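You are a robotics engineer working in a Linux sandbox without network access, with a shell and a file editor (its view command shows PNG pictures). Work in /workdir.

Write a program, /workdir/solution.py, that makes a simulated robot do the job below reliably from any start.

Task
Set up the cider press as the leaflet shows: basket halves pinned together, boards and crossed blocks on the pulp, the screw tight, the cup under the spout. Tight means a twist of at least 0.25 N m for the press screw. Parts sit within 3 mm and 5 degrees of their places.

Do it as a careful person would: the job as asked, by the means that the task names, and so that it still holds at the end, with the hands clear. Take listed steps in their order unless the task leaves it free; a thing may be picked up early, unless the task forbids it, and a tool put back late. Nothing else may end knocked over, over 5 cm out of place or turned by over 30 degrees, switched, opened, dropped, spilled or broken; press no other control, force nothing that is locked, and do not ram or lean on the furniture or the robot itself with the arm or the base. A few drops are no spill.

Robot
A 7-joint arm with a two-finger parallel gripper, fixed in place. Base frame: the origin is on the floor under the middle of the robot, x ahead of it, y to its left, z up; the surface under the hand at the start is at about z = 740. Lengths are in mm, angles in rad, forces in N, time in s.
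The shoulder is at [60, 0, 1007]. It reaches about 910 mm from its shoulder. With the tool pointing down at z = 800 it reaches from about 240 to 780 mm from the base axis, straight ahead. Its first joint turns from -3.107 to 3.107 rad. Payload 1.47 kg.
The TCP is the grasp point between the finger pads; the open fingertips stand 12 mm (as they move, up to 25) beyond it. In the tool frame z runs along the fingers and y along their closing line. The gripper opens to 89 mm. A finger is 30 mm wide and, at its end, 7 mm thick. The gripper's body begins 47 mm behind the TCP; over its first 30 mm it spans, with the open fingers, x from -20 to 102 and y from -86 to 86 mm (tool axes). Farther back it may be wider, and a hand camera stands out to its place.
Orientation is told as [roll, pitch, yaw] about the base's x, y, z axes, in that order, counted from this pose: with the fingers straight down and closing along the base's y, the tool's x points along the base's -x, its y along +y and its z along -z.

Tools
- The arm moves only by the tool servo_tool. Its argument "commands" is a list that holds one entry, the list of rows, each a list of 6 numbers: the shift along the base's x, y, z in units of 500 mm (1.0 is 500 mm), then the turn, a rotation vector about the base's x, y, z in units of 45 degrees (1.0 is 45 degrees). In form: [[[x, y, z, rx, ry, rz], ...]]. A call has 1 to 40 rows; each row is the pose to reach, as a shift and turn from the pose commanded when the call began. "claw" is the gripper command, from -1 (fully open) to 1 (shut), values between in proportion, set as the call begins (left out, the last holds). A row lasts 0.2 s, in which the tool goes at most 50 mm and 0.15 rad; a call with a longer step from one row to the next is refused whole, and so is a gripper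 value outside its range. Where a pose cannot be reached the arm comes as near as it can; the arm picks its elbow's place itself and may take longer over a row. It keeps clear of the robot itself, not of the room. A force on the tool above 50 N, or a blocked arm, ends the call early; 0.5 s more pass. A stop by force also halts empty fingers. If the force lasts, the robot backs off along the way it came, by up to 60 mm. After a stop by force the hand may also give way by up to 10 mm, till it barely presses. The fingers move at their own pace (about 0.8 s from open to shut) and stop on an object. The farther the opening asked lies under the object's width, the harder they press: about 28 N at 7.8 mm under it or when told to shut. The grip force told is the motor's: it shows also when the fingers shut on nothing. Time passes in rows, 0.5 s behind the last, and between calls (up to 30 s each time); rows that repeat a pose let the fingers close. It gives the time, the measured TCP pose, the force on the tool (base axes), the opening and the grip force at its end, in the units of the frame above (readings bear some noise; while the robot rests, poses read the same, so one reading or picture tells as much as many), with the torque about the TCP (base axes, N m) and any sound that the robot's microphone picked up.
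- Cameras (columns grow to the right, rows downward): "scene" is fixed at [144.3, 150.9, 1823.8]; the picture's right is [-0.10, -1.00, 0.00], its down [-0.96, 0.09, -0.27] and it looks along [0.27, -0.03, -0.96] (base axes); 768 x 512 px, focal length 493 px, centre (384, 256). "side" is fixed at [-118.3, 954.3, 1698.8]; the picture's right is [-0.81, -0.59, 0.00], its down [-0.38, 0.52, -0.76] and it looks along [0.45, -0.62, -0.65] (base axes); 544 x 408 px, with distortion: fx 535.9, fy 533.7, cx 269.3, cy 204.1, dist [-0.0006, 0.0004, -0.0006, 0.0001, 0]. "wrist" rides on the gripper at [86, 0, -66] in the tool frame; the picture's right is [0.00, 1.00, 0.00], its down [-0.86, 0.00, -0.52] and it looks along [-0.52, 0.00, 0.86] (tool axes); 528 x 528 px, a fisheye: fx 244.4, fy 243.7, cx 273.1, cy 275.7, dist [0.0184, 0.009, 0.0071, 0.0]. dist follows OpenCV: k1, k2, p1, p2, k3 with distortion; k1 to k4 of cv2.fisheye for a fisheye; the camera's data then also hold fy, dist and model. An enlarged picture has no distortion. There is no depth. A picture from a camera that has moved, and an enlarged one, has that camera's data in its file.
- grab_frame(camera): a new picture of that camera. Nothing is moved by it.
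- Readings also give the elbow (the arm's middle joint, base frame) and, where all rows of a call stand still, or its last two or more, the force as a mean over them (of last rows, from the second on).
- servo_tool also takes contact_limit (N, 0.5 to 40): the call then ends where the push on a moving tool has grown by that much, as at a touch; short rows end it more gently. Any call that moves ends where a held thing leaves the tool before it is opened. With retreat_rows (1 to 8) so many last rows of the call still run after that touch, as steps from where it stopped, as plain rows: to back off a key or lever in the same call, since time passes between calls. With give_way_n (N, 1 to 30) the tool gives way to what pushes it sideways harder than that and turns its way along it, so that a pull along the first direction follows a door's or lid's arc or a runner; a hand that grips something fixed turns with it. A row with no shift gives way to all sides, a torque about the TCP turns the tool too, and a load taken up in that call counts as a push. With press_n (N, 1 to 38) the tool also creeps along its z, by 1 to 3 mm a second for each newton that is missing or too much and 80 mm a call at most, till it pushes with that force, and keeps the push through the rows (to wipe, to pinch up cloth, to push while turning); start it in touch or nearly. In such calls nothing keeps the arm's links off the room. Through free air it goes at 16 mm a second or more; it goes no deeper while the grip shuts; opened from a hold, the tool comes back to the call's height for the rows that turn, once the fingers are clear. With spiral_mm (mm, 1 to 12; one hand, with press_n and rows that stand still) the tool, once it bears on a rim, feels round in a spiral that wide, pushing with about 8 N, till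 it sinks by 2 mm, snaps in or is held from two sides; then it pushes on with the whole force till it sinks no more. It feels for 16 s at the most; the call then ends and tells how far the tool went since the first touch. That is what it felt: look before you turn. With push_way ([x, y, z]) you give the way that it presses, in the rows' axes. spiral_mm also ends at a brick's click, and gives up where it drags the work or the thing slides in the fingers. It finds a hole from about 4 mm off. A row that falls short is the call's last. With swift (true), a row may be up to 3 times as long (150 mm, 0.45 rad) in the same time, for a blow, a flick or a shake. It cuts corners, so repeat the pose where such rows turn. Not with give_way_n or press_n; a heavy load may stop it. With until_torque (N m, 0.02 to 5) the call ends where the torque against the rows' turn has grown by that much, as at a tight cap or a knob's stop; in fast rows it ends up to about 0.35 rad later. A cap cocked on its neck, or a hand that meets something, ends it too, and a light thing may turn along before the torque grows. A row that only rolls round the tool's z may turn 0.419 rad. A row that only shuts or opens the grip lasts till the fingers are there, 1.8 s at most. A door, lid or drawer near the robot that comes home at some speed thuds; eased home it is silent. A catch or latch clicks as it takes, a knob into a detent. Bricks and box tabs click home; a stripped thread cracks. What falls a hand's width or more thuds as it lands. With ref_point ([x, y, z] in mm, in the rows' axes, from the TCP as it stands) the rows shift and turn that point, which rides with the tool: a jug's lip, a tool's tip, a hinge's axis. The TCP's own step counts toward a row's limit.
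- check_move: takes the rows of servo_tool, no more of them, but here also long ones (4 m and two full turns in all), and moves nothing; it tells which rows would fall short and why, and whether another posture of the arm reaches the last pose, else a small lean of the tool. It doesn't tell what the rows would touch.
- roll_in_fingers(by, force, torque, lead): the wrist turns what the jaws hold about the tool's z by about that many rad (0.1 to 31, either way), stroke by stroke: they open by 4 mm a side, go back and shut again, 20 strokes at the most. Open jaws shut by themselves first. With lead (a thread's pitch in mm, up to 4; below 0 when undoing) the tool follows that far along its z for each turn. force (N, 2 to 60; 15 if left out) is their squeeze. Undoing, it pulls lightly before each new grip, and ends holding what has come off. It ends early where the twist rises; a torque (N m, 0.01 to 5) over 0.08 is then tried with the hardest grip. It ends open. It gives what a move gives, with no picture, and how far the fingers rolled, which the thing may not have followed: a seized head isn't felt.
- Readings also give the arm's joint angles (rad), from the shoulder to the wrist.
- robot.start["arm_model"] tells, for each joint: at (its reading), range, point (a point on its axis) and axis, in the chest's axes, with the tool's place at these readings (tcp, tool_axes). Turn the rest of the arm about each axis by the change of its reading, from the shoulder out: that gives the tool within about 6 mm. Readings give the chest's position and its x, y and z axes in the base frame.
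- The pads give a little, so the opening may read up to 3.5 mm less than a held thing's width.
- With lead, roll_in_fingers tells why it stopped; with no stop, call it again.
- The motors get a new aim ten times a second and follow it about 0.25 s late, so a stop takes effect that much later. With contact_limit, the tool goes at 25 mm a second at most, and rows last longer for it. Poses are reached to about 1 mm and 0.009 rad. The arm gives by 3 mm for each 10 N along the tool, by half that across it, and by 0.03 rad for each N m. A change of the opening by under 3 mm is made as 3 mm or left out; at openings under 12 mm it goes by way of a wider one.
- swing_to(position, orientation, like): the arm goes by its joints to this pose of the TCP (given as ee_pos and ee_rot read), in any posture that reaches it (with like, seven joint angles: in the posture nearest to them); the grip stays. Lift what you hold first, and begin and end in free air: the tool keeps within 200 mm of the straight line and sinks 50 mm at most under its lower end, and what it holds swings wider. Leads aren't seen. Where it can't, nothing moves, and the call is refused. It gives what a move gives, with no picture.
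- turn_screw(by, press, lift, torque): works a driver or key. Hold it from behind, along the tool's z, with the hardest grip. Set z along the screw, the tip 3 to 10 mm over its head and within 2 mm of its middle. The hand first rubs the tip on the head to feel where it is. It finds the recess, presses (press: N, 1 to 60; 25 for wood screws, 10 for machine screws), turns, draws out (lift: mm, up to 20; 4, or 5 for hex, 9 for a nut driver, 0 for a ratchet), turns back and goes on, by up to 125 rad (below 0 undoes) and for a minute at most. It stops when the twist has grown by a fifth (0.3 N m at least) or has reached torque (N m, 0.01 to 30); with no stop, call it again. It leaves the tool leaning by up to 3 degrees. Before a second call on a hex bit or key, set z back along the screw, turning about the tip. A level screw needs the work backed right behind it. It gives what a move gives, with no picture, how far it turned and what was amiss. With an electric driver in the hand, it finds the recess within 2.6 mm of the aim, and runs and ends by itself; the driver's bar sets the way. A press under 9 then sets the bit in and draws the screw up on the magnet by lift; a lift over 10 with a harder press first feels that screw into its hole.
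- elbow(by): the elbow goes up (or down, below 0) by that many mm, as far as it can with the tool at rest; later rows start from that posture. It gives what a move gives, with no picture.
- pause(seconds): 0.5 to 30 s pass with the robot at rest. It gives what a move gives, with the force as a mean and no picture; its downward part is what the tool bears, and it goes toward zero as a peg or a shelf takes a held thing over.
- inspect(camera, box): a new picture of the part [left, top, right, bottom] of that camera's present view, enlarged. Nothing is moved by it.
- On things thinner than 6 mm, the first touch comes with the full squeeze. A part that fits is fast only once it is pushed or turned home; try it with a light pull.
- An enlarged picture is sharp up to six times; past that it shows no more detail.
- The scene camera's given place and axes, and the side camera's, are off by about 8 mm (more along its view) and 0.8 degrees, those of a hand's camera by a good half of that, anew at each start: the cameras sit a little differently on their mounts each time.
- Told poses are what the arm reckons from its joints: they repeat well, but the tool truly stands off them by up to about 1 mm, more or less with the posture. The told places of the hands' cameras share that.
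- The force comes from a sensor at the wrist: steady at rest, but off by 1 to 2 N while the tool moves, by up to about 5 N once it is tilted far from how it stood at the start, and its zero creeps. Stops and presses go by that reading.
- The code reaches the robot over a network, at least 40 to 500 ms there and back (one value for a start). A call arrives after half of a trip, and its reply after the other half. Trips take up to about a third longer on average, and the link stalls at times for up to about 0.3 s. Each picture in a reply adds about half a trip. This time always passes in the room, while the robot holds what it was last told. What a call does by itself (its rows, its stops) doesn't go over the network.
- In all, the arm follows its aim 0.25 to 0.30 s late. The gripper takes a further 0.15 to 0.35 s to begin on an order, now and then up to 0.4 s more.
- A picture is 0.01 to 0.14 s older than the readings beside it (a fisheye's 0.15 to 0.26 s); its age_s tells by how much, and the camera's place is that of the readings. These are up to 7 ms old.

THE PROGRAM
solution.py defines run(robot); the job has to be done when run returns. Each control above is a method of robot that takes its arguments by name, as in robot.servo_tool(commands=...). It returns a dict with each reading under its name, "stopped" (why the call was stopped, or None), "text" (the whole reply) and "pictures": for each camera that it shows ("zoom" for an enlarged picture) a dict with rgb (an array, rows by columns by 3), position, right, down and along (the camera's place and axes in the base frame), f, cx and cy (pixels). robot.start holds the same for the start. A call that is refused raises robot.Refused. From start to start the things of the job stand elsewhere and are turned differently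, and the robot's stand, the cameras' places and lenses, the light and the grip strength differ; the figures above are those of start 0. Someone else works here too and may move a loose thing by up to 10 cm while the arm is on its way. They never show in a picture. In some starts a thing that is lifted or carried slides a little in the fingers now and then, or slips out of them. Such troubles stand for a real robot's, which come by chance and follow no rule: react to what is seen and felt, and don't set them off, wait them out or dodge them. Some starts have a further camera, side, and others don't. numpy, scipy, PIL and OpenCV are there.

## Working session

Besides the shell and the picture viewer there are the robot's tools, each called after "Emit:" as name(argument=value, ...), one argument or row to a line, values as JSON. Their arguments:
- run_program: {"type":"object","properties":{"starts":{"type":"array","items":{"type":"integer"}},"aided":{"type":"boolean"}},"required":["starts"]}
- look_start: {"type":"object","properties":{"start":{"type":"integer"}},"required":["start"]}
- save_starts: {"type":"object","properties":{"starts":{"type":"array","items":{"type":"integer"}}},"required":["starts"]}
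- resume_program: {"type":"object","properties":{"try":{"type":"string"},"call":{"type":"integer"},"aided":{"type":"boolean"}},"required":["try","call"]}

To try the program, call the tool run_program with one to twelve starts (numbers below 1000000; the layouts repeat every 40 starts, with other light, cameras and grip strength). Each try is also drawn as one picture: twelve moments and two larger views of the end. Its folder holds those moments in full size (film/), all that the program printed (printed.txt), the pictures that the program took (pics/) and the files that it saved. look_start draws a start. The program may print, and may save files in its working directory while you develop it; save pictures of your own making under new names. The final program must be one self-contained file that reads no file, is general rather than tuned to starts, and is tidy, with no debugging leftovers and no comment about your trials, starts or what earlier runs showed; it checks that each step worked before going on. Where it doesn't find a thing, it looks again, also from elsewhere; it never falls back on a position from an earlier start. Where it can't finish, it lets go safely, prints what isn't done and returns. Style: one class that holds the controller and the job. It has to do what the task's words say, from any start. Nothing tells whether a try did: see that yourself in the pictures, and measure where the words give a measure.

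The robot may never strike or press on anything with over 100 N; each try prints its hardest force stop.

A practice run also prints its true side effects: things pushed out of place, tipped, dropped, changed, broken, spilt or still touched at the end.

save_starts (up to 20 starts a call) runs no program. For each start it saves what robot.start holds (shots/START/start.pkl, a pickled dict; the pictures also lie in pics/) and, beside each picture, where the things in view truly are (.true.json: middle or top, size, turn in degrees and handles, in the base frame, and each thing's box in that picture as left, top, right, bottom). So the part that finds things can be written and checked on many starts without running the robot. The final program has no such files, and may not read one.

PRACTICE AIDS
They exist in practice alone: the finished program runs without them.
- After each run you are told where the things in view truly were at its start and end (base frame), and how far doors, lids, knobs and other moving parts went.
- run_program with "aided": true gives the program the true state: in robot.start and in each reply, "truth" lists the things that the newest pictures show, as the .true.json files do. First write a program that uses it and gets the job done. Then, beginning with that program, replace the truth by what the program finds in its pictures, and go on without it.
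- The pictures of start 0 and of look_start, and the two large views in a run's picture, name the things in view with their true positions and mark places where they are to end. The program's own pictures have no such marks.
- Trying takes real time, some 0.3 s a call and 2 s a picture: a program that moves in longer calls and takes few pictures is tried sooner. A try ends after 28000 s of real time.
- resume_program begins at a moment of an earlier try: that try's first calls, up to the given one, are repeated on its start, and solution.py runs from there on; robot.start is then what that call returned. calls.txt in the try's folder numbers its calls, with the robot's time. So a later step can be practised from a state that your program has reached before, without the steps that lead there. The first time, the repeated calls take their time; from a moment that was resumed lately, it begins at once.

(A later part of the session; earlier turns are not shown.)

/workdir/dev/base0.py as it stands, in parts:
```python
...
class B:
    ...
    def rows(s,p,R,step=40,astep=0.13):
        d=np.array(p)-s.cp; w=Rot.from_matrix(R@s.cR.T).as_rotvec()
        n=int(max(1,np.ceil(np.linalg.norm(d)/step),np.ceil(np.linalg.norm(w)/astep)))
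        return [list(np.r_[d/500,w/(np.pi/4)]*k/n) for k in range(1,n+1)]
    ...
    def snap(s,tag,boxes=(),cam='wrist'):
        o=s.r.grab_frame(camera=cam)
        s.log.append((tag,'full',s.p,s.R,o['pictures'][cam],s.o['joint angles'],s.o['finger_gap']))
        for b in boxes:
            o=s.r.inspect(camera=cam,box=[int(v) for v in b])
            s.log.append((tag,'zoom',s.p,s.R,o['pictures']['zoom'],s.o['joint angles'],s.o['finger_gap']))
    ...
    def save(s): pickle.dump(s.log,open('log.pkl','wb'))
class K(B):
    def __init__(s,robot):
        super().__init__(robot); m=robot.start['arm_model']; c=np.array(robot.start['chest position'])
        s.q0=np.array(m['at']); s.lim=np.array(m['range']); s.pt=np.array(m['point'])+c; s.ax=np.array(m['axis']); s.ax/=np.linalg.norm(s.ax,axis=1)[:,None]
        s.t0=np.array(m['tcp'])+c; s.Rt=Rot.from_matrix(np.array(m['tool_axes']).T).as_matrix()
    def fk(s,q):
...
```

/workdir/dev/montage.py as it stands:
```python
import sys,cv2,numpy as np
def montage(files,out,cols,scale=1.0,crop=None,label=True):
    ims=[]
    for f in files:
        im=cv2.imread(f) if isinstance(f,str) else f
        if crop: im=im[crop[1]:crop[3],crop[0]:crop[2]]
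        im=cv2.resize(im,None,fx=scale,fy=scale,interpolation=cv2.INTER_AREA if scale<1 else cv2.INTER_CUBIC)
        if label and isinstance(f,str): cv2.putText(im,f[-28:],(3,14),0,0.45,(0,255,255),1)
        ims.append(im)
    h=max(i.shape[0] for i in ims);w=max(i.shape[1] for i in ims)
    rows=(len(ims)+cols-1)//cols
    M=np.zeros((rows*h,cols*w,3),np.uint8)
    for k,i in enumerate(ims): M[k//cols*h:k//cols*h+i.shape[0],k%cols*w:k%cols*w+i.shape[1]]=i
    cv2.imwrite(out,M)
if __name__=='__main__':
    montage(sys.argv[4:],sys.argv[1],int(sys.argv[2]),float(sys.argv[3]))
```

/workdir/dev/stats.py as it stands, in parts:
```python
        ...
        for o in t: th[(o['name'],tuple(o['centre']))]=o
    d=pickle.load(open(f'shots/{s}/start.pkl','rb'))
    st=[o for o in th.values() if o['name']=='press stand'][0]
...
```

View /tmp/m1.png

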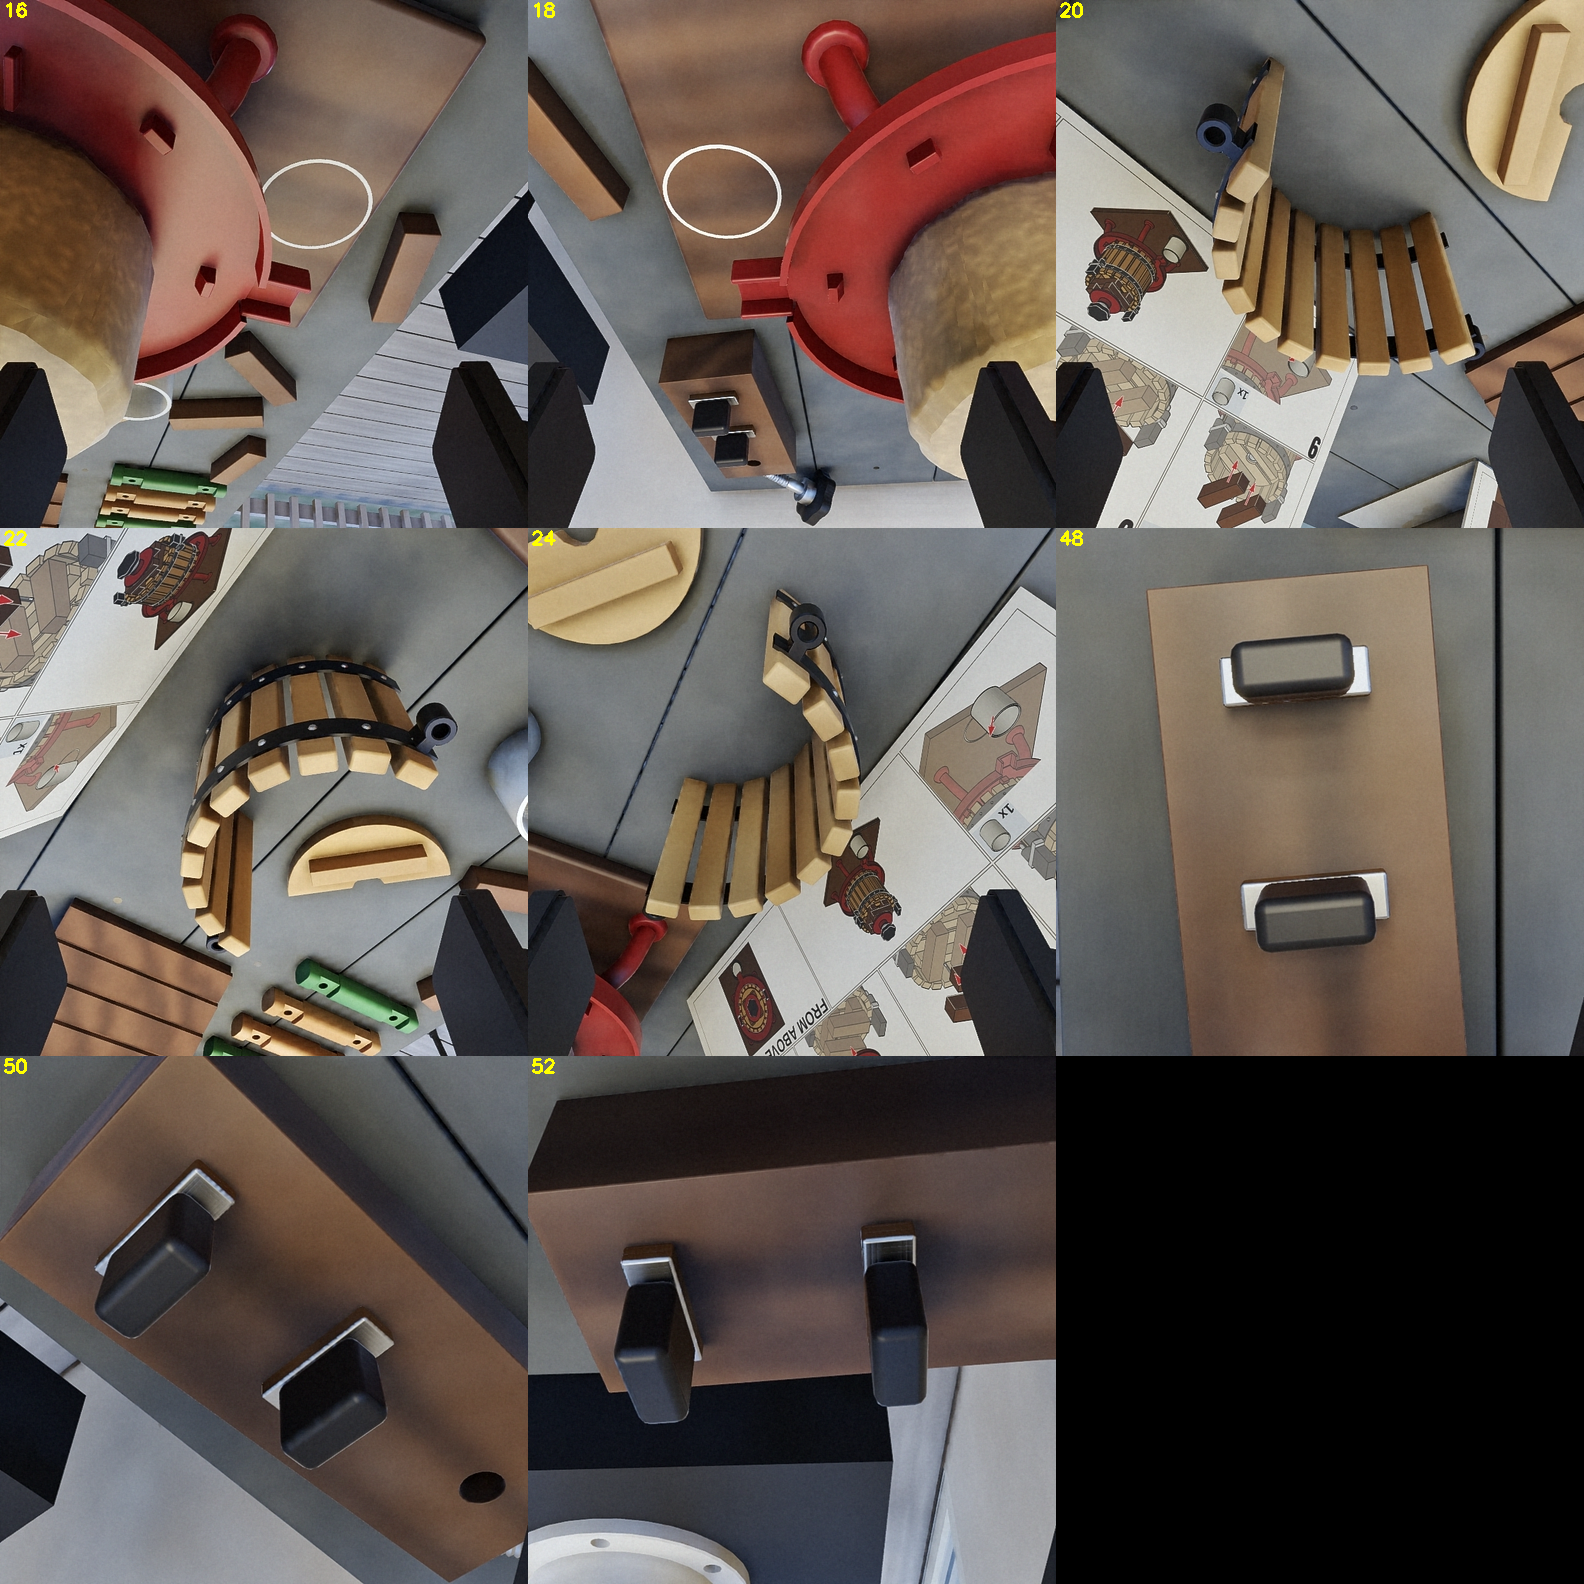

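View /tmp/m2.png

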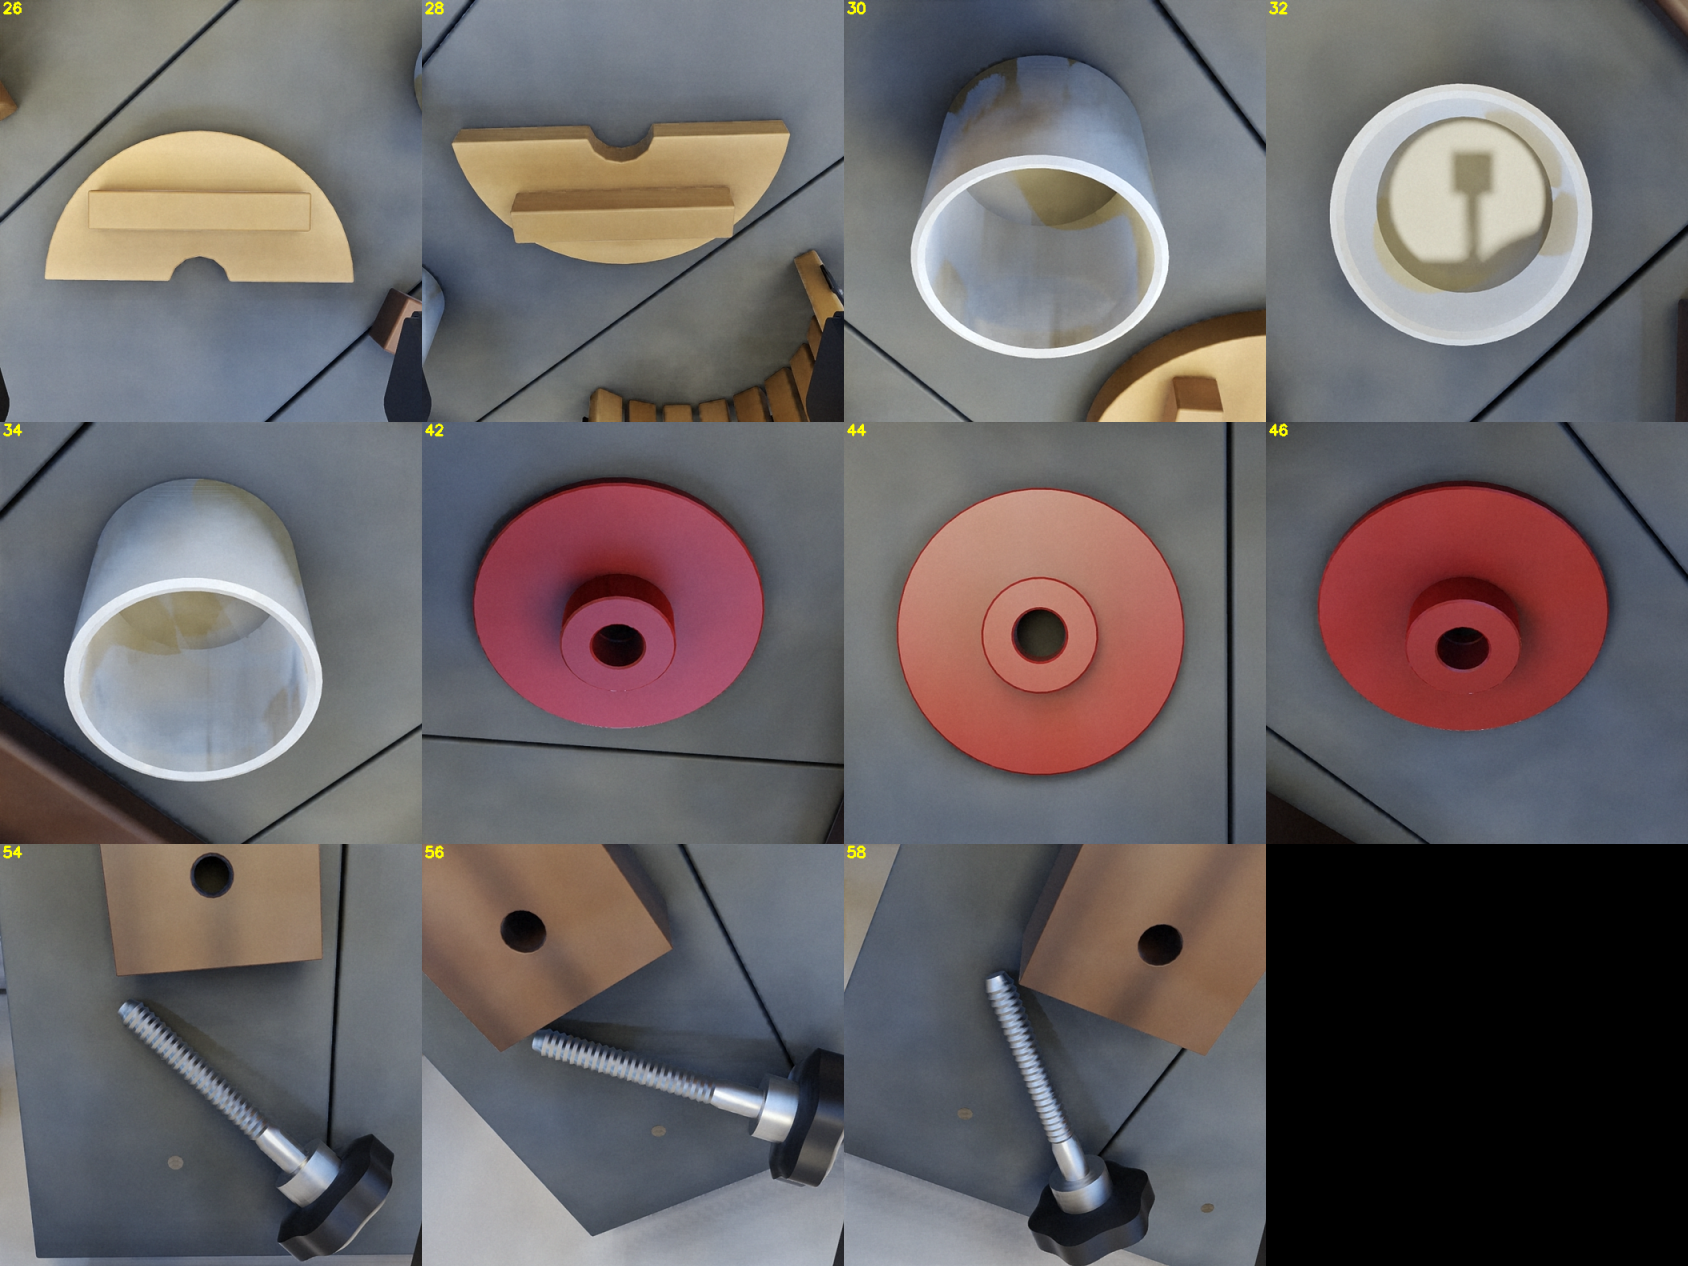

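```bash
cd /workdir; cat > dev/cam.py <<'E'
import numpy as np,cv2,pickle
from scipy.spatial.transform import Rotation as Rot
class Cam:
    def __init__(s,pic,fix=np.zeros(6)):
        s.pic=pic; s.rgb=pic['rgb']; s.A0=Rot.from_matrix(np.array([pic['right'],pic['down'],pic['along']]).T).as_matrix(); s.c0=np.array(pic['position'],float)
        s.f=np.array([pic['f'],pic.get('fy',pic['f'])]); s.c=np.array([pic['cx'],pic['cy']]); s.fish=pic.get('model')=='fisheye'; s.k=pic.get('dist'); s.set(fix)
    def set(s,fix):
        s.o=s.c0+s.A0@fix[:3]; s.A=s.A0@Rot.from_rotvec(fix[3:]).as_matrix(); return s
    def proj(s,X):
        Y=(X-s.o)@s.A
        if s.fish:
            r=np.hypot(Y[...,0],Y[...,1])+1e-9; t=np.arctan2(r,Y[...,2]); t2=t*t; k=s.k
            return Y[...,:2]*(t*(1+t2*(k[0]+t2*(k[1]+t2*(k[2]+t2*k[3]))))/r)[...,None]*s.f+s.c
        return Y[...,:2]/np.maximum(Y[...,2:],1e-3)*s.f+s.c
    def ray(s,uv):
        x=(np.array(uv,float)-s.c)/s.f
        if s.fish:
            d=np.linalg.norm(x,axis=-1,keepdims=True)+1e-12; t=d.copy(); k=s.k
            for _ in range(12): t2=t*t; t=d/(1+t2*(k[0]+t2*(k[1]+t2*(k[2]+t2*k[3]))))
            v=np.concatenate([x/d*np.sin(t),np.cos(t)],-1)
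        else:
            v=np.concatenate([x,np.ones(x.shape[:-1]+(1,))],-1); v/=np.linalg.norm(v,axis=-1,keepdims=True)
        return v@s.A.T
    def plane(s,uv,z):
        d=s.ray(uv); return s.o+d*((z-s.o[2])/d[...,2])[...,None]
    def ortho(s,c,ex,ey,half,res):
        g=np.arange(-half,half+1e-6,res); X=np.array(c)+g[None,:,None]*np.array(ex)-g[:,None,None]*np.array(ey)
        uv=s.proj(X).astype(np.float32); return cv2.remap(s.rgb,uv[...,0],uv[...,1],cv2.INTER_CUBIC)
def tri(cams,uvs):
    A=np.zeros((3,3));b=np.zeros(3)
    for c,uv in zip(cams,uvs):
        d=c.ray(uv);P=np.eye(3)-np.outer(d,d);A+=P;b+=P@c.o
    return np.linalg.solve(A,b)
E
cat > /tmp/a.py <<'E'
import sys; sys.path.insert(0,'dev'); from cam import *
from scipy.optimize import least_squares
L=pickle.load(open('runs/005_start0/log.pkl','rb'))
# told camera relative to told tool
rel=np.array([l[3].T@(l[4]['position']-l[2]) for l in L]); print(rel.mean(0),rel.std(0))
rr=Rot.from_matrix([l[3].T@Cam(l[4]).A0 for l in L]); print(rr.mean().as_matrix().round(4),(rr*rr.mean().inv()).as_rotvec().std(0))
# match on orthophotos of the table
F=[(i,Cam(l[4])) for i,l in enumerate(L) if l[1]=='full']
sift=cv2.SIFT_create(contrastThreshold=0.02); K=[]
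for i,c in F:
    g=cv2.resize(cv2.cvtColor(c.rgb,cv2.COLOR_RGB2GRAY),None,fx=2,fy=2,interpolation=cv2.INTER_CUBIC); m=np.zeros_like(g); cv2.circle(m,(546,552),500,255,-1); m[630:]=0
    k,d=sift.detectAndCompute(g,m); K.append(((np.array([p.pt for p in k])+.5)/2-.5-.125,d))
P=[]
bf=cv2.BFMatcher()
def epi(a,b,ua,ub):
    da,db=a.ray(ua),b.ray(ub); t=b.o-a.o; n=np.cross(t,da); n/=np.linalg.norm(n,axis=1)[:,None]; return (n*db).sum(1)*244
for i in range(len(F)):
  for j in range(i):
    m=[x for x,y in bf.knnMatch(K[i][1],K[j][1],k=2) if x.distance<0.7*y.distance]
    if len(m)<8: continue
    ua=K[i][0][[x.queryIdx for x in m]];ub=K[j][0][[x.trainIdx for x in m]]
    ok=np.abs(epi(F[i][1],F[j][1],ua,ub))<12
    if ok.sum()>6: P.append((i,j,ua[ok],ub[ok]))
print(len(P),sum(len(p[2]) for p in P))
def res(x):
    for i,c in F: c.set(x*[1,1,1,.003,.003,.003])
    return np.concatenate([epi(F[i][1],F[j][1],a,b) for i,j,a,b in P])
x=np.zeros(6)
for sc in (3,1,.4):
    r=least_squares(res,x,loss='cauchy',f_scale=sc); x=r.x; print(x*[1,1,1,.003,.003,.003],np.median(np.abs(r.fun)))
np.save('dev/fix0.npy',x*[1,1,1,.003,.003,.003])
E
python3 /tmp/a.py
```

```text
[ 8.64822580e+01 -3.26667109e-02 -6.71631833e+01] [0.40714749 0.29926202 0.1994876 ]
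[[ 6.000e-04 -8.559e-01 -5.171e-01]
 [ 1.000e+00  6.000e-04  1.000e-04]
 [ 2.000e-04 -5.171e-01  8.559e-01]] [0.00133829 0.00120869 0.00090733]
99 2567
[ 4.09559110e+00  7.60591170e-01 -6.47962090e+00  1.71323298e-03
  1.95690115e-03  1.96464296e-03] 0.5144498773474642
[ 3.84455144e+00  2.16722884e-01 -6.57771105e+00 -1.76827206e-05
  2.86889817e-03  2.17319038e-03] 0.47239728124738956
[ 3.70350604e+00  3.32436698e-01 -6.63013382e+00  3.17789671e-04
  3.35363054e-03  2.12668360e-03] 0.4592786033852252
```

```bash
cd /workdir; cat > /tmp/a.py <<'E'
import sys; sys.path.insert(0,'dev'); from cam import *
R0=np.diag([-1.,1,-1])
for s in range(0,40,3):
    d=pickle.load(open(f'shots/{s}/start.pkl','rb')); w=d['pictures']['wrist']; R=Rot.from_euler('xyz',d['ee_rot']).as_matrix()@R0
    m=d['arm_model']; Rm=np.array(m['tool_axes']).T
    print(s,(R.T@(w['position']-d['ee_pos'])).round(1),(Rm.T@(w['position']-np.array(m['tcp'])-[0,0,1007])).round(1),(R.T@w['along']).round(3),(R.T@w['right']).round(3),w['f'],w['cx'],w['cy'],w['rgb'].shape,w.get('model'),d['finger_gap'],d['pictures']['scene']['rgb'].shape,d['pictures']['scene'].get('model'))
from montage import montage
L=pickle.load(open('runs/005_start0/log.pkl','rb')); fix=np.load('dev/fix0.npy')
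def im(i):
    a=L[i][4]['rgb'][:,:,::-1].copy(); cv2.putText(a,str(i),(3,16),0,0.6,(0,255,255),2); return a
montage([im(i) for i in (1,4,13,2,5,8)],'/tmp/m1.png',3)
E
python3 /tmp/a.py
```

```text
0 [ 86.8  -0.4 -67.1] [ 86.9  -0.4 -67. ] [-0.515  0.     0.857] [ 0.  1. -0.] 244.4 273.1 275.7 (528, 528, 3) fisheye 88.8 (512, 768, 3) None
3 [ 86.2  -0.4 -67.2] [ 86.1  -0.4 -67.1] [-0.518  0.001  0.856] [0.002 1.    0.   ] 244.4 273.1 275.7 (528, 528, 3) fisheye 88.7 (512, 768, 3) None
6 [ 86.4   0.5 -67.5] [ 86.5   0.5 -67.4] [-0.517 -0.001  0.856] [0.001 1.    0.002] 244.4 273.1 275.7 (528, 528, 3) fisheye 88.8 (512, 768, 3) None
9 [ 86.3  -0.1 -67.2] [ 86.1  -0.2 -67.3] [-0.517 -0.002  0.856] [-0.     1.     0.002] 244.4 273.1 275.7 (528, 528, 3) fisheye 88.8 (512, 768, 3) None
12 [ 86.6   0.1 -67.2] [ 86.7  -0.1 -67.2] [-0.518  0.001  0.856] [ 0.     1.    -0.001] 244.4 273.1 275.7 (528, 528, 3) fisheye 88.8 (512, 768, 3) None
15 [ 86.5   0.5 -66.6] [ 86.2   0.5 -66.9] [-0.515 -0.     0.857] [-0.  1.  0.] 244.4 273.1 275.7 (528, 528, 3) fisheye 88.8 (512, 768, 3) None
18 [ 85.9   0.1 -67.5] [ 85.9   0.1 -67.5] [-0.516  0.001  0.856] [ 0.001  1.    -0.   ] 244.4 273.1 275.7 (528, 528, 3) fisheye 88.8 (512, 768, 3) None
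21 [ 86.8   0.3 -67.1] [ 86.9   0.1 -67.1] [-0.516 -0.     0.857] [0.    1.    0.001] 244.4 273.1 275.7 (528, 528, 3) fisheye 88.8 (512, 768, 3) None
24 [ 86.9  -0.4 -67.1] [ 86.9  -0.2 -67.1] [-0.517  0.001  0.856] [ 0.     1.    -0.001] 244.4 273.1 275.7 (528, 528, 3) fisheye 88.8 (512, 768, 3) None
27 [ 86.1   0.3 -67.3] [ 85.9   0.2 -67.3] [-0.518 -0.003  0.856] [-0.     1.     0.003] 244.4 273.1 275.7 (528, 528, 3) fisheye 88.9 (512, 768, 3) None
30 [ 86.6  -0.1 -67.1] [ 86.6  -0.2 -67.1] [-0.518 -0.001  0.855] [-0.001  1.     0.001] 244.4 273.1 275.7 (528, 528, 3) fisheye 88.9 (512, 768, 3) None
33 [ 86.7  -0.3 -67.5] [ 86.6  -0.5 -67.4] [-0.517  0.001  0.856] [-0.001  1.    -0.002] 244.4 273.1 275.7 (528, 528, 3) fisheye 88.8 (512, 768, 3) None
36 [ 86.3   0.2 -67.4] [ 86.2   0.3 -67.3] [-0.516 -0.     0.856] [0.002 1.    0.001] 244.4 273.1 275.7 (528, 528, 3) fisheye 89.0 (512, 768, 3) None
39 [ 86.    0.6 -67.6] [ 86.    0.5 -67.5] [-0.518  0.     0.855] [-0.001  1.    -0.001] 244.4 273.1 275.7 (528, 528, 3) fisheye 88.8 (512, 768, 3) None
```

View /tmp/m1.png

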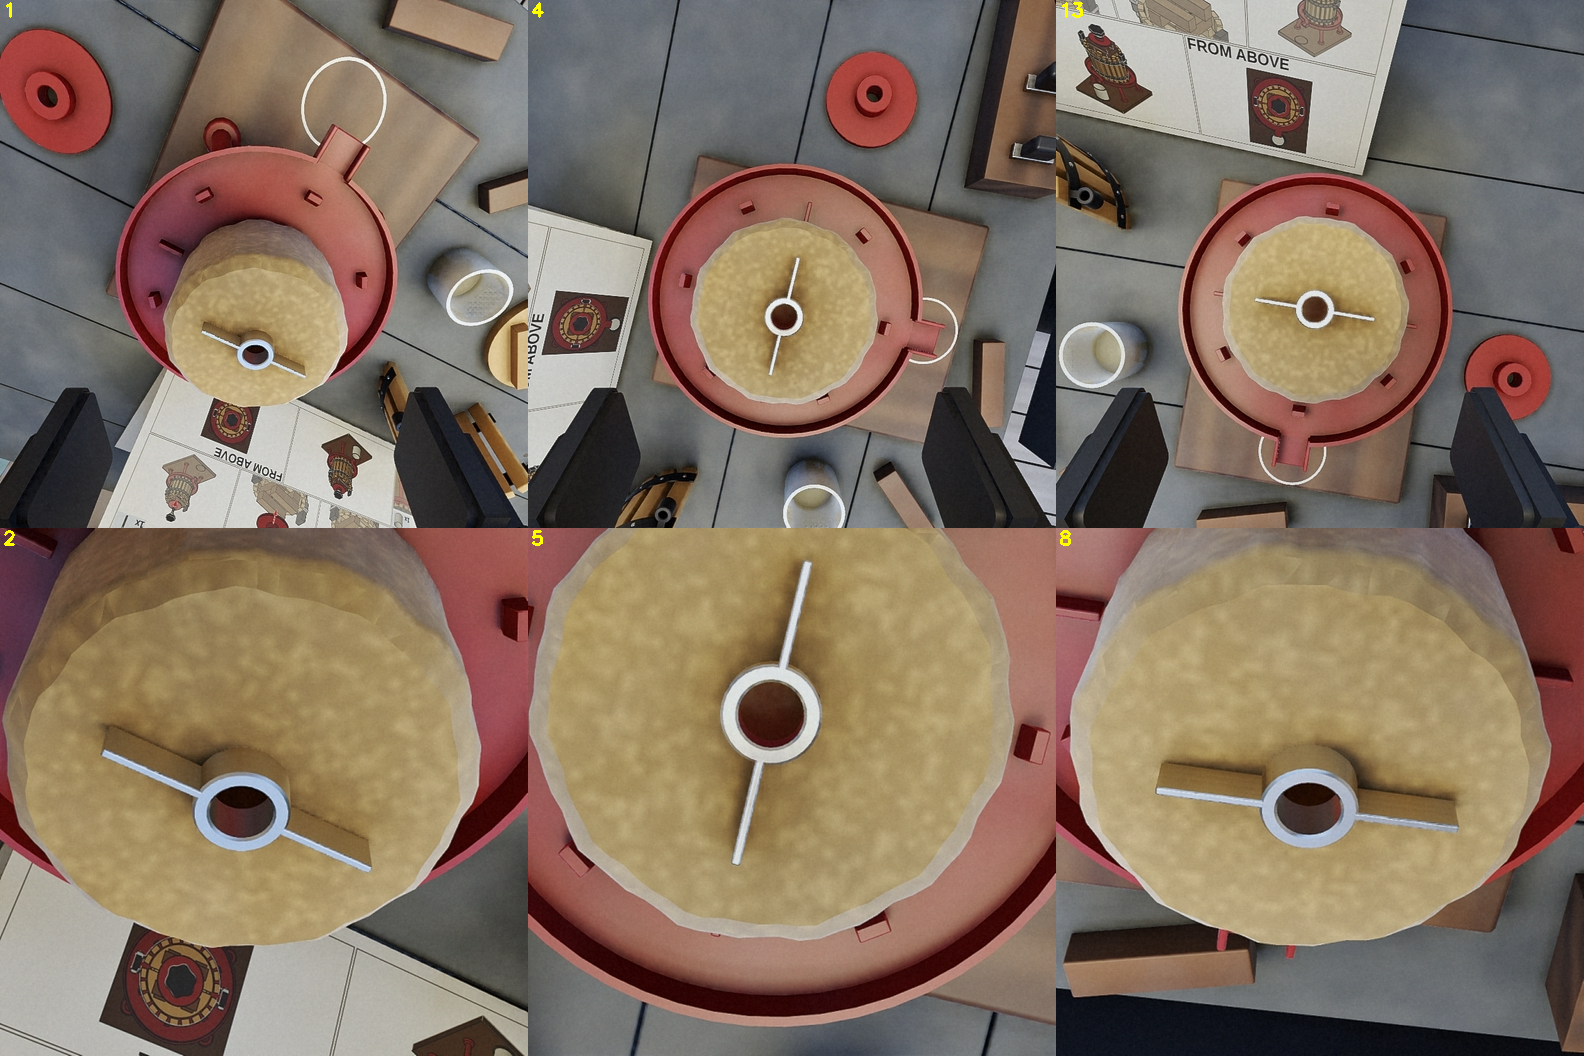

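```bash
cd /workdir; cat > dev/meas.py <<'E'
import sys; sys.path.insert(0,'dev'); from cam import *
from montage import montage
def line(a,b,step=2.5,trim=1.0):
    a,b=np.array(a,float),np.array(b,float);L=np.linalg.norm(b-a);t=(b-a)/L
    return a,b
class M:
    """parametric model with a fixed number of samples per edge"""
    def __init__(s): s.p=[];s.t=[];s.sol=[];s.cyl=[];s.name=[]
    def line(s,a,b,n=8):
        a,b=np.array(a,float),np.array(b,float);u=(np.arange(n)+1)/(n+1)
        s.p.append(a+u[:,None]*(b-a));s.t.append(np.tile((b-a)/np.linalg.norm(b-a),(n,1)))
    def arc(s,c,r,a0=0,a1=2*np.pi,n=40):
        a=a0+(a1-a0)*(np.arange(n)+.5)/n;s.p.append(np.array(c)+r*np.c_[np.cos(a),np.sin(a),0*a]);s.t.append(np.c_[-np.sin(a),np.cos(a),0*a])
    def solid(s,poly,z0,z1):
        P=np.array(poly,float);E=np.roll(P,-1,0)-P;N=np.c_[E[:,1],-E[:,0]];N/=np.linalg.norm(N,axis=1)[:,None]
        if (N[0]@(P[0]-P.mean(0)))<0:N=-N
        s.sol.append(np.vstack([np.c_[N,0*N[:,0],(N*P).sum(1)],[0,0,1,z1],[0,0,-1,-z0]]))
    def drum(s,c,r,z0,z1,sil=False):
        a=np.arange(24)*np.pi/12;s.solid(np.array(c)+r*np.c_[np.cos(a),np.sin(a)],z0,z1)
        if sil:s.cyl.append((c,r,z0,z1))
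    def prism(s,poly,z0,z1,n=8,top=True,bottom=True,vert=True):
        s.solid(poly,z0,z1)
        for a,b in zip(poly,np.roll(poly,-1,0)):
            if top:s.line([*a,z1],[*b,z1],n)
            if bottom:s.line([*a,z0],[*b,z0],n)
            if vert:s.line([*a,z0],[*a,z1],n)
    def pts(s,eye):
        P,T=list(s.p),list(s.t)
        for c,r,z0,z1 in s.cyl:
            d=eye[:2]-c;D=np.linalg.norm(d);a=np.arctan2(d[1],d[0]);b=np.arccos(min(.999,r/D))
            for e in (a+b,a-b):
                z=np.linspace(z0,z1,12)[1:-1];P.append(np.c_[0*z+c[0]+r*np.cos(e),0*z+c[1]+r*np.sin(e),z]);T.append(np.tile([0,0,1.],(10,1)))
        return np.vstack(P),np.vstack(T)
    def vis(s,P,eye):
        ok=np.ones(len(P),bool)
        for S in s.sol:
            s0=P@S[:,:3].T-S[:,3]+.35;ds=(eye-P)@S[:,:3].T;t=-s0/np.where(abs(ds)<1e-9,1e-9,ds)
            ok&=~(np.maximum(np.where(ds<0,t,-9).max(1),0)<np.minimum(np.where(ds>=0,t,9).min(1),1))
        return ok
def rect(x0,x1,y0,y1,a=0):
    c,s=np.cos(a),np.sin(a);return np.array([[x0,y0],[x1,y0],[x1,y1],[x0,y1]])@np.array([[c,s],[-s,c]])
def pose(v): return Rot.from_euler('xyz',[v.get('rx',0),v.get('ry',0),v['yaw']],degrees=True).as_matrix()@Rot.from_euler('z',v.get('spin',0),degrees=True).as_matrix(),np.array([v['x'],v['y'],v['z']])
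def fit(build,v,free,cams,fix,ranges=(10,6,4,3,2,2,2),out='/tmp/m1.png',cols=3,scale=1,show=None):
    nv=len(cams);x=np.r_[[v[k] for k in free],np.zeros(3*nv)].astype(float)
    for c in cams:c.img=cv2.GaussianBlur(np.sqrt(c.rgb.astype(np.float32)+10),(0,0),.8)
    def ev(x,tang=False):
        w=dict(v);w.update(zip(free,x));m=build(w);R,t=pose(w);o=[]
        for i,c in enumerate(cams):
            c.set(fix+np.r_[x[len(free)+3*i:len(free)+3*i+3],0,0,0]);eye=(c.o-t)@R;P,T=m.pts(eye);uv=c.proj(P@R.T+t)
            if tang:
                d=c.proj((P+.1*T)@R.T+t)-uv;d/=np.linalg.norm(d,axis=1)[:,None]+1e-12;o.append((uv,d,m.vis(P,eye)&(uv>4).all(1)&(uv<np.array(c.rgb.shape[1::-1])-4).all(1)))
            else:o.append(uv)
        return o
    for rg in ranges:
        E=ev(x,True);J0=[ev(x+1e-2*np.eye(len(x))[k]) for k in range(len(x))];rows=[];rs=[];ws=[]
        for i,(uv,d,ok) in enumerate(E):
            n=np.c_[-d[:,1],d[:,0]];t=np.arange(-rg-1,rg+1.01,.5);pr=0
            for a in(-2,0,2):
                q=(uv[:,None]+t[None,:,None]*n[:,None]+a*d[:,None]).astype(np.float32);pr=pr+cv2.remap(cams[i].img,q[...,0],q[...,1],cv2.INTER_LINEAR)/3
            g=np.linalg.norm(pr[:,2:]-pr[:,:-2],axis=2);t=t[1:-1];pk=(g[:,1:-1]>=g[:,2:])&(g[:,1:-1]>=g[:,:-2]);sc=pk*g[:,1:-1]*np.exp(-(t[1:-1]/rg)**2);k=sc.argmax(1)+1;j=np.arange(len(k))
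            a,b,c=g[j,k-1],g[j,k],g[j,k+1];r=t[k]+.25*(a-c)/np.minimum(a-2*b+c,-1e-6);w=ok*(sc.max(1)>.12)*b/(b+.3)
            rows.append(np.array([((J[i]-uv)*n).sum(1)/1e-2 for J in J0]).T[w>0]);rs.append(r[w>0]);ws.append(w[w>0])
        J,r,w=np.vstack(rows),np.concatenate(rs),np.concatenate(ws);dx=np.zeros(len(x));pri=np.r_[np.full(len(free),.01),np.full(3*nv,10.)];x0=np.r_[np.zeros(len(free)),x[len(free):]]
        for _ in range(6):
            W=w/(1+((r-J@dx)/(rg/4))**2);dx=np.linalg.solve(J.T@(J*W[:,None])+np.diag(pri),J.T@(W*r)-pri*x0)
        x+=dx
    v.update(zip(free,x));print({k:round(float(v[k]),2) for k in free},'res',np.median(abs(r)).round(2),'views',x[len(free):].reshape(-1,3).std(0).round(2))
    ims=[]
    for c,(uv,d,ok) in zip(cams,ev(x,True)):
        im=cv2.resize(c.rgb[:,:,::-1],None,fx=scale,fy=scale,interpolation=cv2.INTER_CUBIC).copy()
        for p in ((uv[ok]+.5)*scale-.5):cv2.circle(im,(int(p[0]*16),int(p[1]*16)),14,(0,255,0),-1,cv2.LINE_AA,4)
        ims.append(im)
    montage([ims[i] for i in show] if show else ims,out,cols)
    return v
E
cat > /tmp/a.py <<'E'
import sys; sys.path.insert(0,'dev'); from meas import *
L=pickle.load(open('runs/005_start0/log.pkl','rb')); fix=np.load('dev/fix0.npy'); C=lambda i:Cam(L[i][4],fix)
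def T(n,*a): print(n,tri([C(x[0]) for x in a],[x[1:] for x in a]).round(1))
T('nut',(1,255,355),(4,256,317),(13,259,309))
T('corner',(1,478,138),(13,121,467))
T('spoutL',(1,334,125),(4,416,324),(13,252,467))
T('spoutR',(1,369,147),(4,410,358),(13,221,463))
T('ring',(1,344,103),(16,317,203),(18,194,191))
T('finA',(2,103,225),(5,279,35),(8,401,299))
T('lug0',(1,313,198),(4,356,328),(13,243,409))
T('lug1',(1,204,196),(4,336,235),(13,332,380))
T('eye',(20,158,130),(22,437,202))
T('stave',(20,193,178),(22,417,241))
T('batten',(26,112,239),(28,391,302))
T('boardcorner',(26,57,348),(28,460,168))
T('pin top',(48,237,137),(50,151,235),(52,368,322))
T('pin plate',(48,165,131),(52,386,182))
T('hole',(54,265,40),(56,126,108),(58,396,126))
T('tip',(54,156,204),(56,141,247),(58,189,161))
E
python3 /tmp/a.py
```

```text
nut [469.7 104.8 910.1]
corner [302.5 210.7 758.1]
spoutL [349.1  92.2 830. ]
spoutR [349.3 116.9 834.6]
ring [333.5 105.7 753.6]
finA [469.8  71.6 909.5]
lug0 [392.1 105.5 828.2]
lug1 [424.8  41.6 830.1]
eye [525.9 286.4 835.9]
stave [525.9 303.1 847.1]
batten [471.8 429.  769.8]
boardcorner [460.7 466.7 753.7]
pin top [296.4 -81.8 809.9]
pin plate [292.3 -91.8 780.8]
hole [ 305.2 -187.4  780.6]
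tip [ 269.3 -237.8  746.6]
```

```bash
cd /workdir; cat > /tmp/a.py <<'E'
import sys; sys.path.insert(0,'dev'); from meas import *
L=pickle.load(open('runs/005_start0/log.pkl','rb')); fix=np.load('dev/fix0.npy'); C=lambda i:Cam(L[i][4],fix)
def stand(v):
    m=M(); g=lambda k:v[k]
    m.prism(rect(-v['bb'],v['bf'],-v['bw'],v['bw']),0,v['bh'],n=25,bottom=False,vert=False)
    m.arc([v['rx_'],0,v['bh']],v['ro']);m.arc([v['rx_'],0,v['bh']],v['ri'])
    m.arc([0,0,v['tz']],v['to'],.2,6.08,80);m.arc([0,0,v['tz']],v['ti'],.2,6.08,80)
    m.drum([0,0],v['to']-1,v['fz']-5,v['fz']); m.drum([0,0],58,v['fz'],155)
    m.arc([0,0,v['fz']],v['ti'],.2,6.08,60); 
    for k in range(24):
        a=k*np.pi/12
        if k: m.solid(rect(v['ti']+.3,v['to']-.8,-13,13,a),v['fz']-5,v['tz'])
    m.arc([0,0,v['nz']],v['no'],n=24);m.arc([0,0,v['nz']],v['ni'],n=24)
    for s in(1,-1):
        m.line([v['ft'],s*12,v['nz']],[v['ft'],s*v['fl'],v['nz']]);m.line([-v['ft'],s*12,v['nz']],[-v['ft'],s*v['fl'],v['nz']]);m.line([-1,s*v['fl'],v['nz']],[1,s*v['fl'],v['nz']],2)
        m.line([106,s*v['sw'],v['sz']],[v['sl'],s*v['sw'],v['sz']]);m.line([v['sl'],s*v['sw'],v['sz']],[v['sl'],s*v['sw'],v['sb']],4)
        m.prism(rect(v['r0'],v['r1'],-v['rt'],v['rt'],s*np.pi/2),v['fz'],v['rz'],n=4,bottom=False)
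    m.line([v['sl'],-10,v['sb']],[v['sl'],10,v['sb']]); m.solid(rect(100,v['sl'],-v['sw'],v['sw']),v['sb'],v['sb']+2)
    for a in (0,v['la'],-v['la'],180,180-v['la'],180+v['la']):
        m.prism(rect(v['l0'],v['l1'],-v['lw'],v['lw'],np.radians(a)),v['fz'],v['lz'],n=3,bottom=False)
    return m
v=dict(x=470,y=105.3,z=740,yaw=180,bb=110,bf=170,bw=110,bh=14,rx_=136,ro=33,ri=31,tz=94,to=105,ti=101,fz=80,nz=169,no=10,ni=6.5,ft=1,fl=32,sw=14,sz=92,sl=122,sb=78,r0=62,r1=85,rt=1.2,rz=88,la=55,l0=76,l1=81,lw=5,lz=88)
cams=[C(i) for i in (1,2,4,5,7,8,10,11,13,14,16,18)]
fit(stand,v,[k for k in v if k not in('z',)],cams,fix,ranges=(10,8,6,4,3,2,2),show=[0,3,4,6,10,11])
pickle.dump(v,open('/tmp/v.pkl','wb'))
E
python3 /tmp/a.py
```

```text
{'x': 469.89, 'y': 104.88, 'yaw': 179.51, 'bb': 110.82, 'bf': 166.73, 'bw': 106.72, 'bh': 17.09, 'rx_': 135.23, 'ro': 31.97, 'ri': 31.98, 'tz': 96.57, 'to': 98.71, 'ti': 98.71, 'fz': 79.94, 'nz': 169.14, 'no': 10.46, 'ni': 7.09, 'ft': 0.9, 'fl': 33.64, 'sw': 11.92, 'sz': 91.64, 'sl': 121.93, 'sb': 80.26, 'r0': 59.63, 'r1': 78.43, 'rt': 0.0, 'rz': 89.53, 'la': 54.94, 'l0': 74.48, 'l1': 79.63, 'lw': 5.03, 'lz': 85.22} res 0.26 views [0.37 0.18 0.22]
```

View /tmp/m1.png

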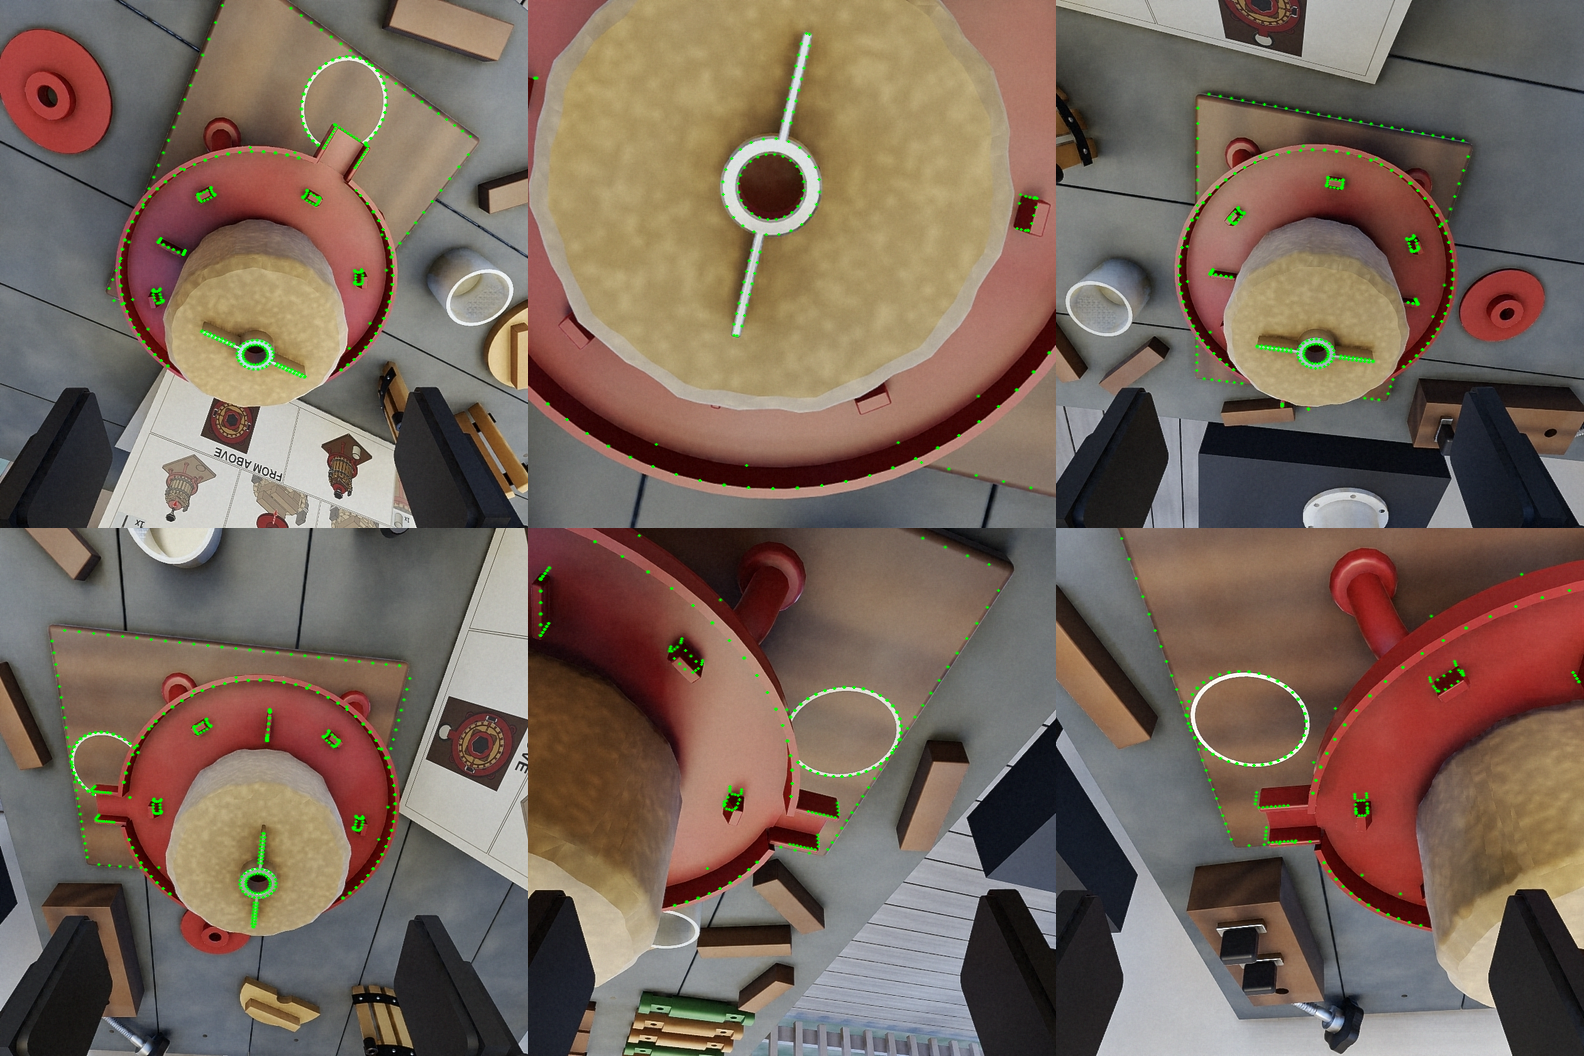

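```bash
cd /workdir; python3 - <<'E'
s=open('dev/meas.py').read()
s=s.replace("s.cyl=[];s.name=[]","s.cyl=[];s.pol=[];s.cur=(0,0,0)")
s=s.replace("(n,1)))\n    def arc","(n,1)));s.pol.append(np.tile(s.cur,(n,1)))\n    def arc")
s=s.replace("np.cos(a),0*a])\n    def solid","np.cos(a),0*a]);s.pol.append(np.tile(s.cur,(n,1)))\n    def solid")
s=s.replace("        return np.vstack(P),np.vstack(T)","        s.POL=np.vstack(s.pol+[np.zeros((20*len(s.cyl),3))]);return np.vstack(P),np.vstack(T)")
s=s.replace("o.append((uv,d,m.vis","c.pol=m.POL;o.append((uv,d,m.vis")
s=s.replace("g=np.linalg.norm(pr[:,2:]-pr[:,:-2],axis=2);","G=pr[:,2:]-pr[:,:-2];pol=cams[i].pol;g=np.where(pol.any(1)[:,None],np.maximum((G*pol[:,None]).sum(2),0),np.linalg.norm(G,axis=2));")
s=s.replace("14,(0,255,0)","9,(0,255,0)")
open('dev/meas.py','w').write(s)
s=open('/tmp/a.py').read()
s=s.replace("    m.prism(rect(-v['bb']","    m.cur=(-1,0,1);m.prism(rect(-v['bb']")
s=s.replace("m.arc([v['rx_'],0,v['bh']],v['ro']);m.arc([v['rx_'],0,v['bh']],v['ri'])","m.cur=(-.6,-.6,-.6);m.arc([v['rx_'],0,v['rh']],v['ro']);m.cur=(.6,.6,.6);m.arc([v['rx_'],0,v['rh']],v['ri'])")
s=s.replace("m.arc([0,0,v['tz']],v['to'],.2,6.08,80);m.arc([0,0,v['tz']],v['ti'],.2,6.08,80)","m.cur=(-1,1,0);m.arc([0,0,v['tz']],v['to'],.2,6.08,80);m.cur=(.6,.6,.6);m.arc([0,0,v['tz']],v['ti'],.2,6.08,80)")
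s=s.replace("m.arc([0,0,v['fz']],v['ti'],.2,6.08,60);","m.cur=(-.6,-.6,-.6);m.arc([0,0,v['fz']],v['ti'],.2,6.08,60);m.cur=(0,0,0)")
s=s.replace("bh=14,rx_=136,ro=33,ri=31,tz=94,to=105,ti=101,fz=80","bh=14,rh=14,rx_=136,ro=33,ri=31,tz=96,to=102,ti=99,fz=82").replace("sw=14,sz=92","sw=13,sz=94").replace("r0=62,r1=85,rt=1.2,rz=88,la=55,l0=76,l1=81,lw=5,lz=88","r0=62,r1=79,rt=1.2,rz=90,la=55,l0=75.5,l1=80,lw=5,lz=90").replace("yaw=180","yaw=179.5").replace("y=105.3","y=104.9").replace("(10,8,6,4,3,2,2)","(6,4,3,2,2,2)")
open('/tmp/a.py','w').write(s)
E
python3 /tmp/a.py; cat > /tmp/b.py <<'E'
import sys; sys.path.insert(0,'dev'); from meas import *
L=pickle.load(open('runs/005_start0/log.pkl','rb')); fix=np.load('dev/fix0.npy'); C=lambda i:Cam(L[i][4],fix)
def basket(v):
    m=M()
    for k in range(9):
        a=np.radians(v['da'])*(k-4)
        m.prism(rect(v['r0'],v['r1'],-v['w'],v['w'],a),0,v['h'],n=5)
    for s in(1,-1):
        c=[v['ex'],s*v['ey']];m.arc([*c,v['ez']],v['eo'],n=20);m.arc([*c,v['ez']],v['ei'],n=20);m.drum(np.array(c),v['eo'],v['eb'],v['ez'],True);m.arc([*c,v['eb']],v['eo'],n=20)
    for z in('h0','h1','h2','h3'): m.arc([0,0,v[z]],v['hr'],-1.5,1.5,40)
    return m
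v=dict(x=515,y=370,z=740,yaw=0,da=20,r0=62,r1=71,w=8.5,h=110,ex=11,ey=83,ez=96,eb=82,eo=7,ei=3.8,hr=73,h0=14,h1=26,h2=84,h3=96)
cams=[C(i) for i in (20,22,24)]
fit(basket,v,['x','y','yaw'],cams,fix,ranges=(12,8,6,4,3),out='/tmp/m2.png',scale=1)
fit(basket,v,[k for k in v if k not in('z',)],cams,fix,ranges=(8,6,4,3,2,2),out='/tmp/m2.png',scale=1.4,cols=2)
E
python3 /tmp/b.py
```

```text
{'x': 470.05, 'y': 104.8, 'yaw': 179.52, 'bb': 108.58, 'bf': 168.98, 'bw': 109.12, 'bh': 15.15, 'rh': 17.69, 'rx_': 134.86, 'ro': 31.98, 'ri': 29.67, 'tz': 96.93, 'to': 101.91, 'ti': 98.58, 'fz': 80.64, 'nz': 169.44, 'no': 10.45, 'ni': 7.09, 'ft': 0.9, 'fl': 33.6, 'sw': 12.0, 'sz': 91.43, 'sl': 121.87, 'sb': 77.63, 'r0': 59.5, 'r1': 77.86, 'rt': 0.66, 'rz': 89.5, 'la': 54.92, 'l0': 74.14, 'l1': 78.93, 'lw': 5.05, 'lz': 87.69} res 0.23 views [0.13 0.15 0.17]
{'x': 514.91, 'y': 369.38, 'yaw': -0.75} res 0.94 views [0.06 0.22 0.12]
{'x': 514.48, 'y': 369.45, 'yaw': -0.11, 'da': 19.88, 'r0': 62.23, 'r1': 71.87, 'w': 7.58, 'h': 109.41, 'ex': 12.03, 'ey': 83.06, 'ez': 97.97, 'eb': 84.89, 'eo': 6.68, 'ei': 3.76, 'hr': 72.44, 'h0': 11.08, 'h1': 29.02, 'h2': 81.63, 'h3': 98.79} res 0.43 views [0.15 0.15 0.14]
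```

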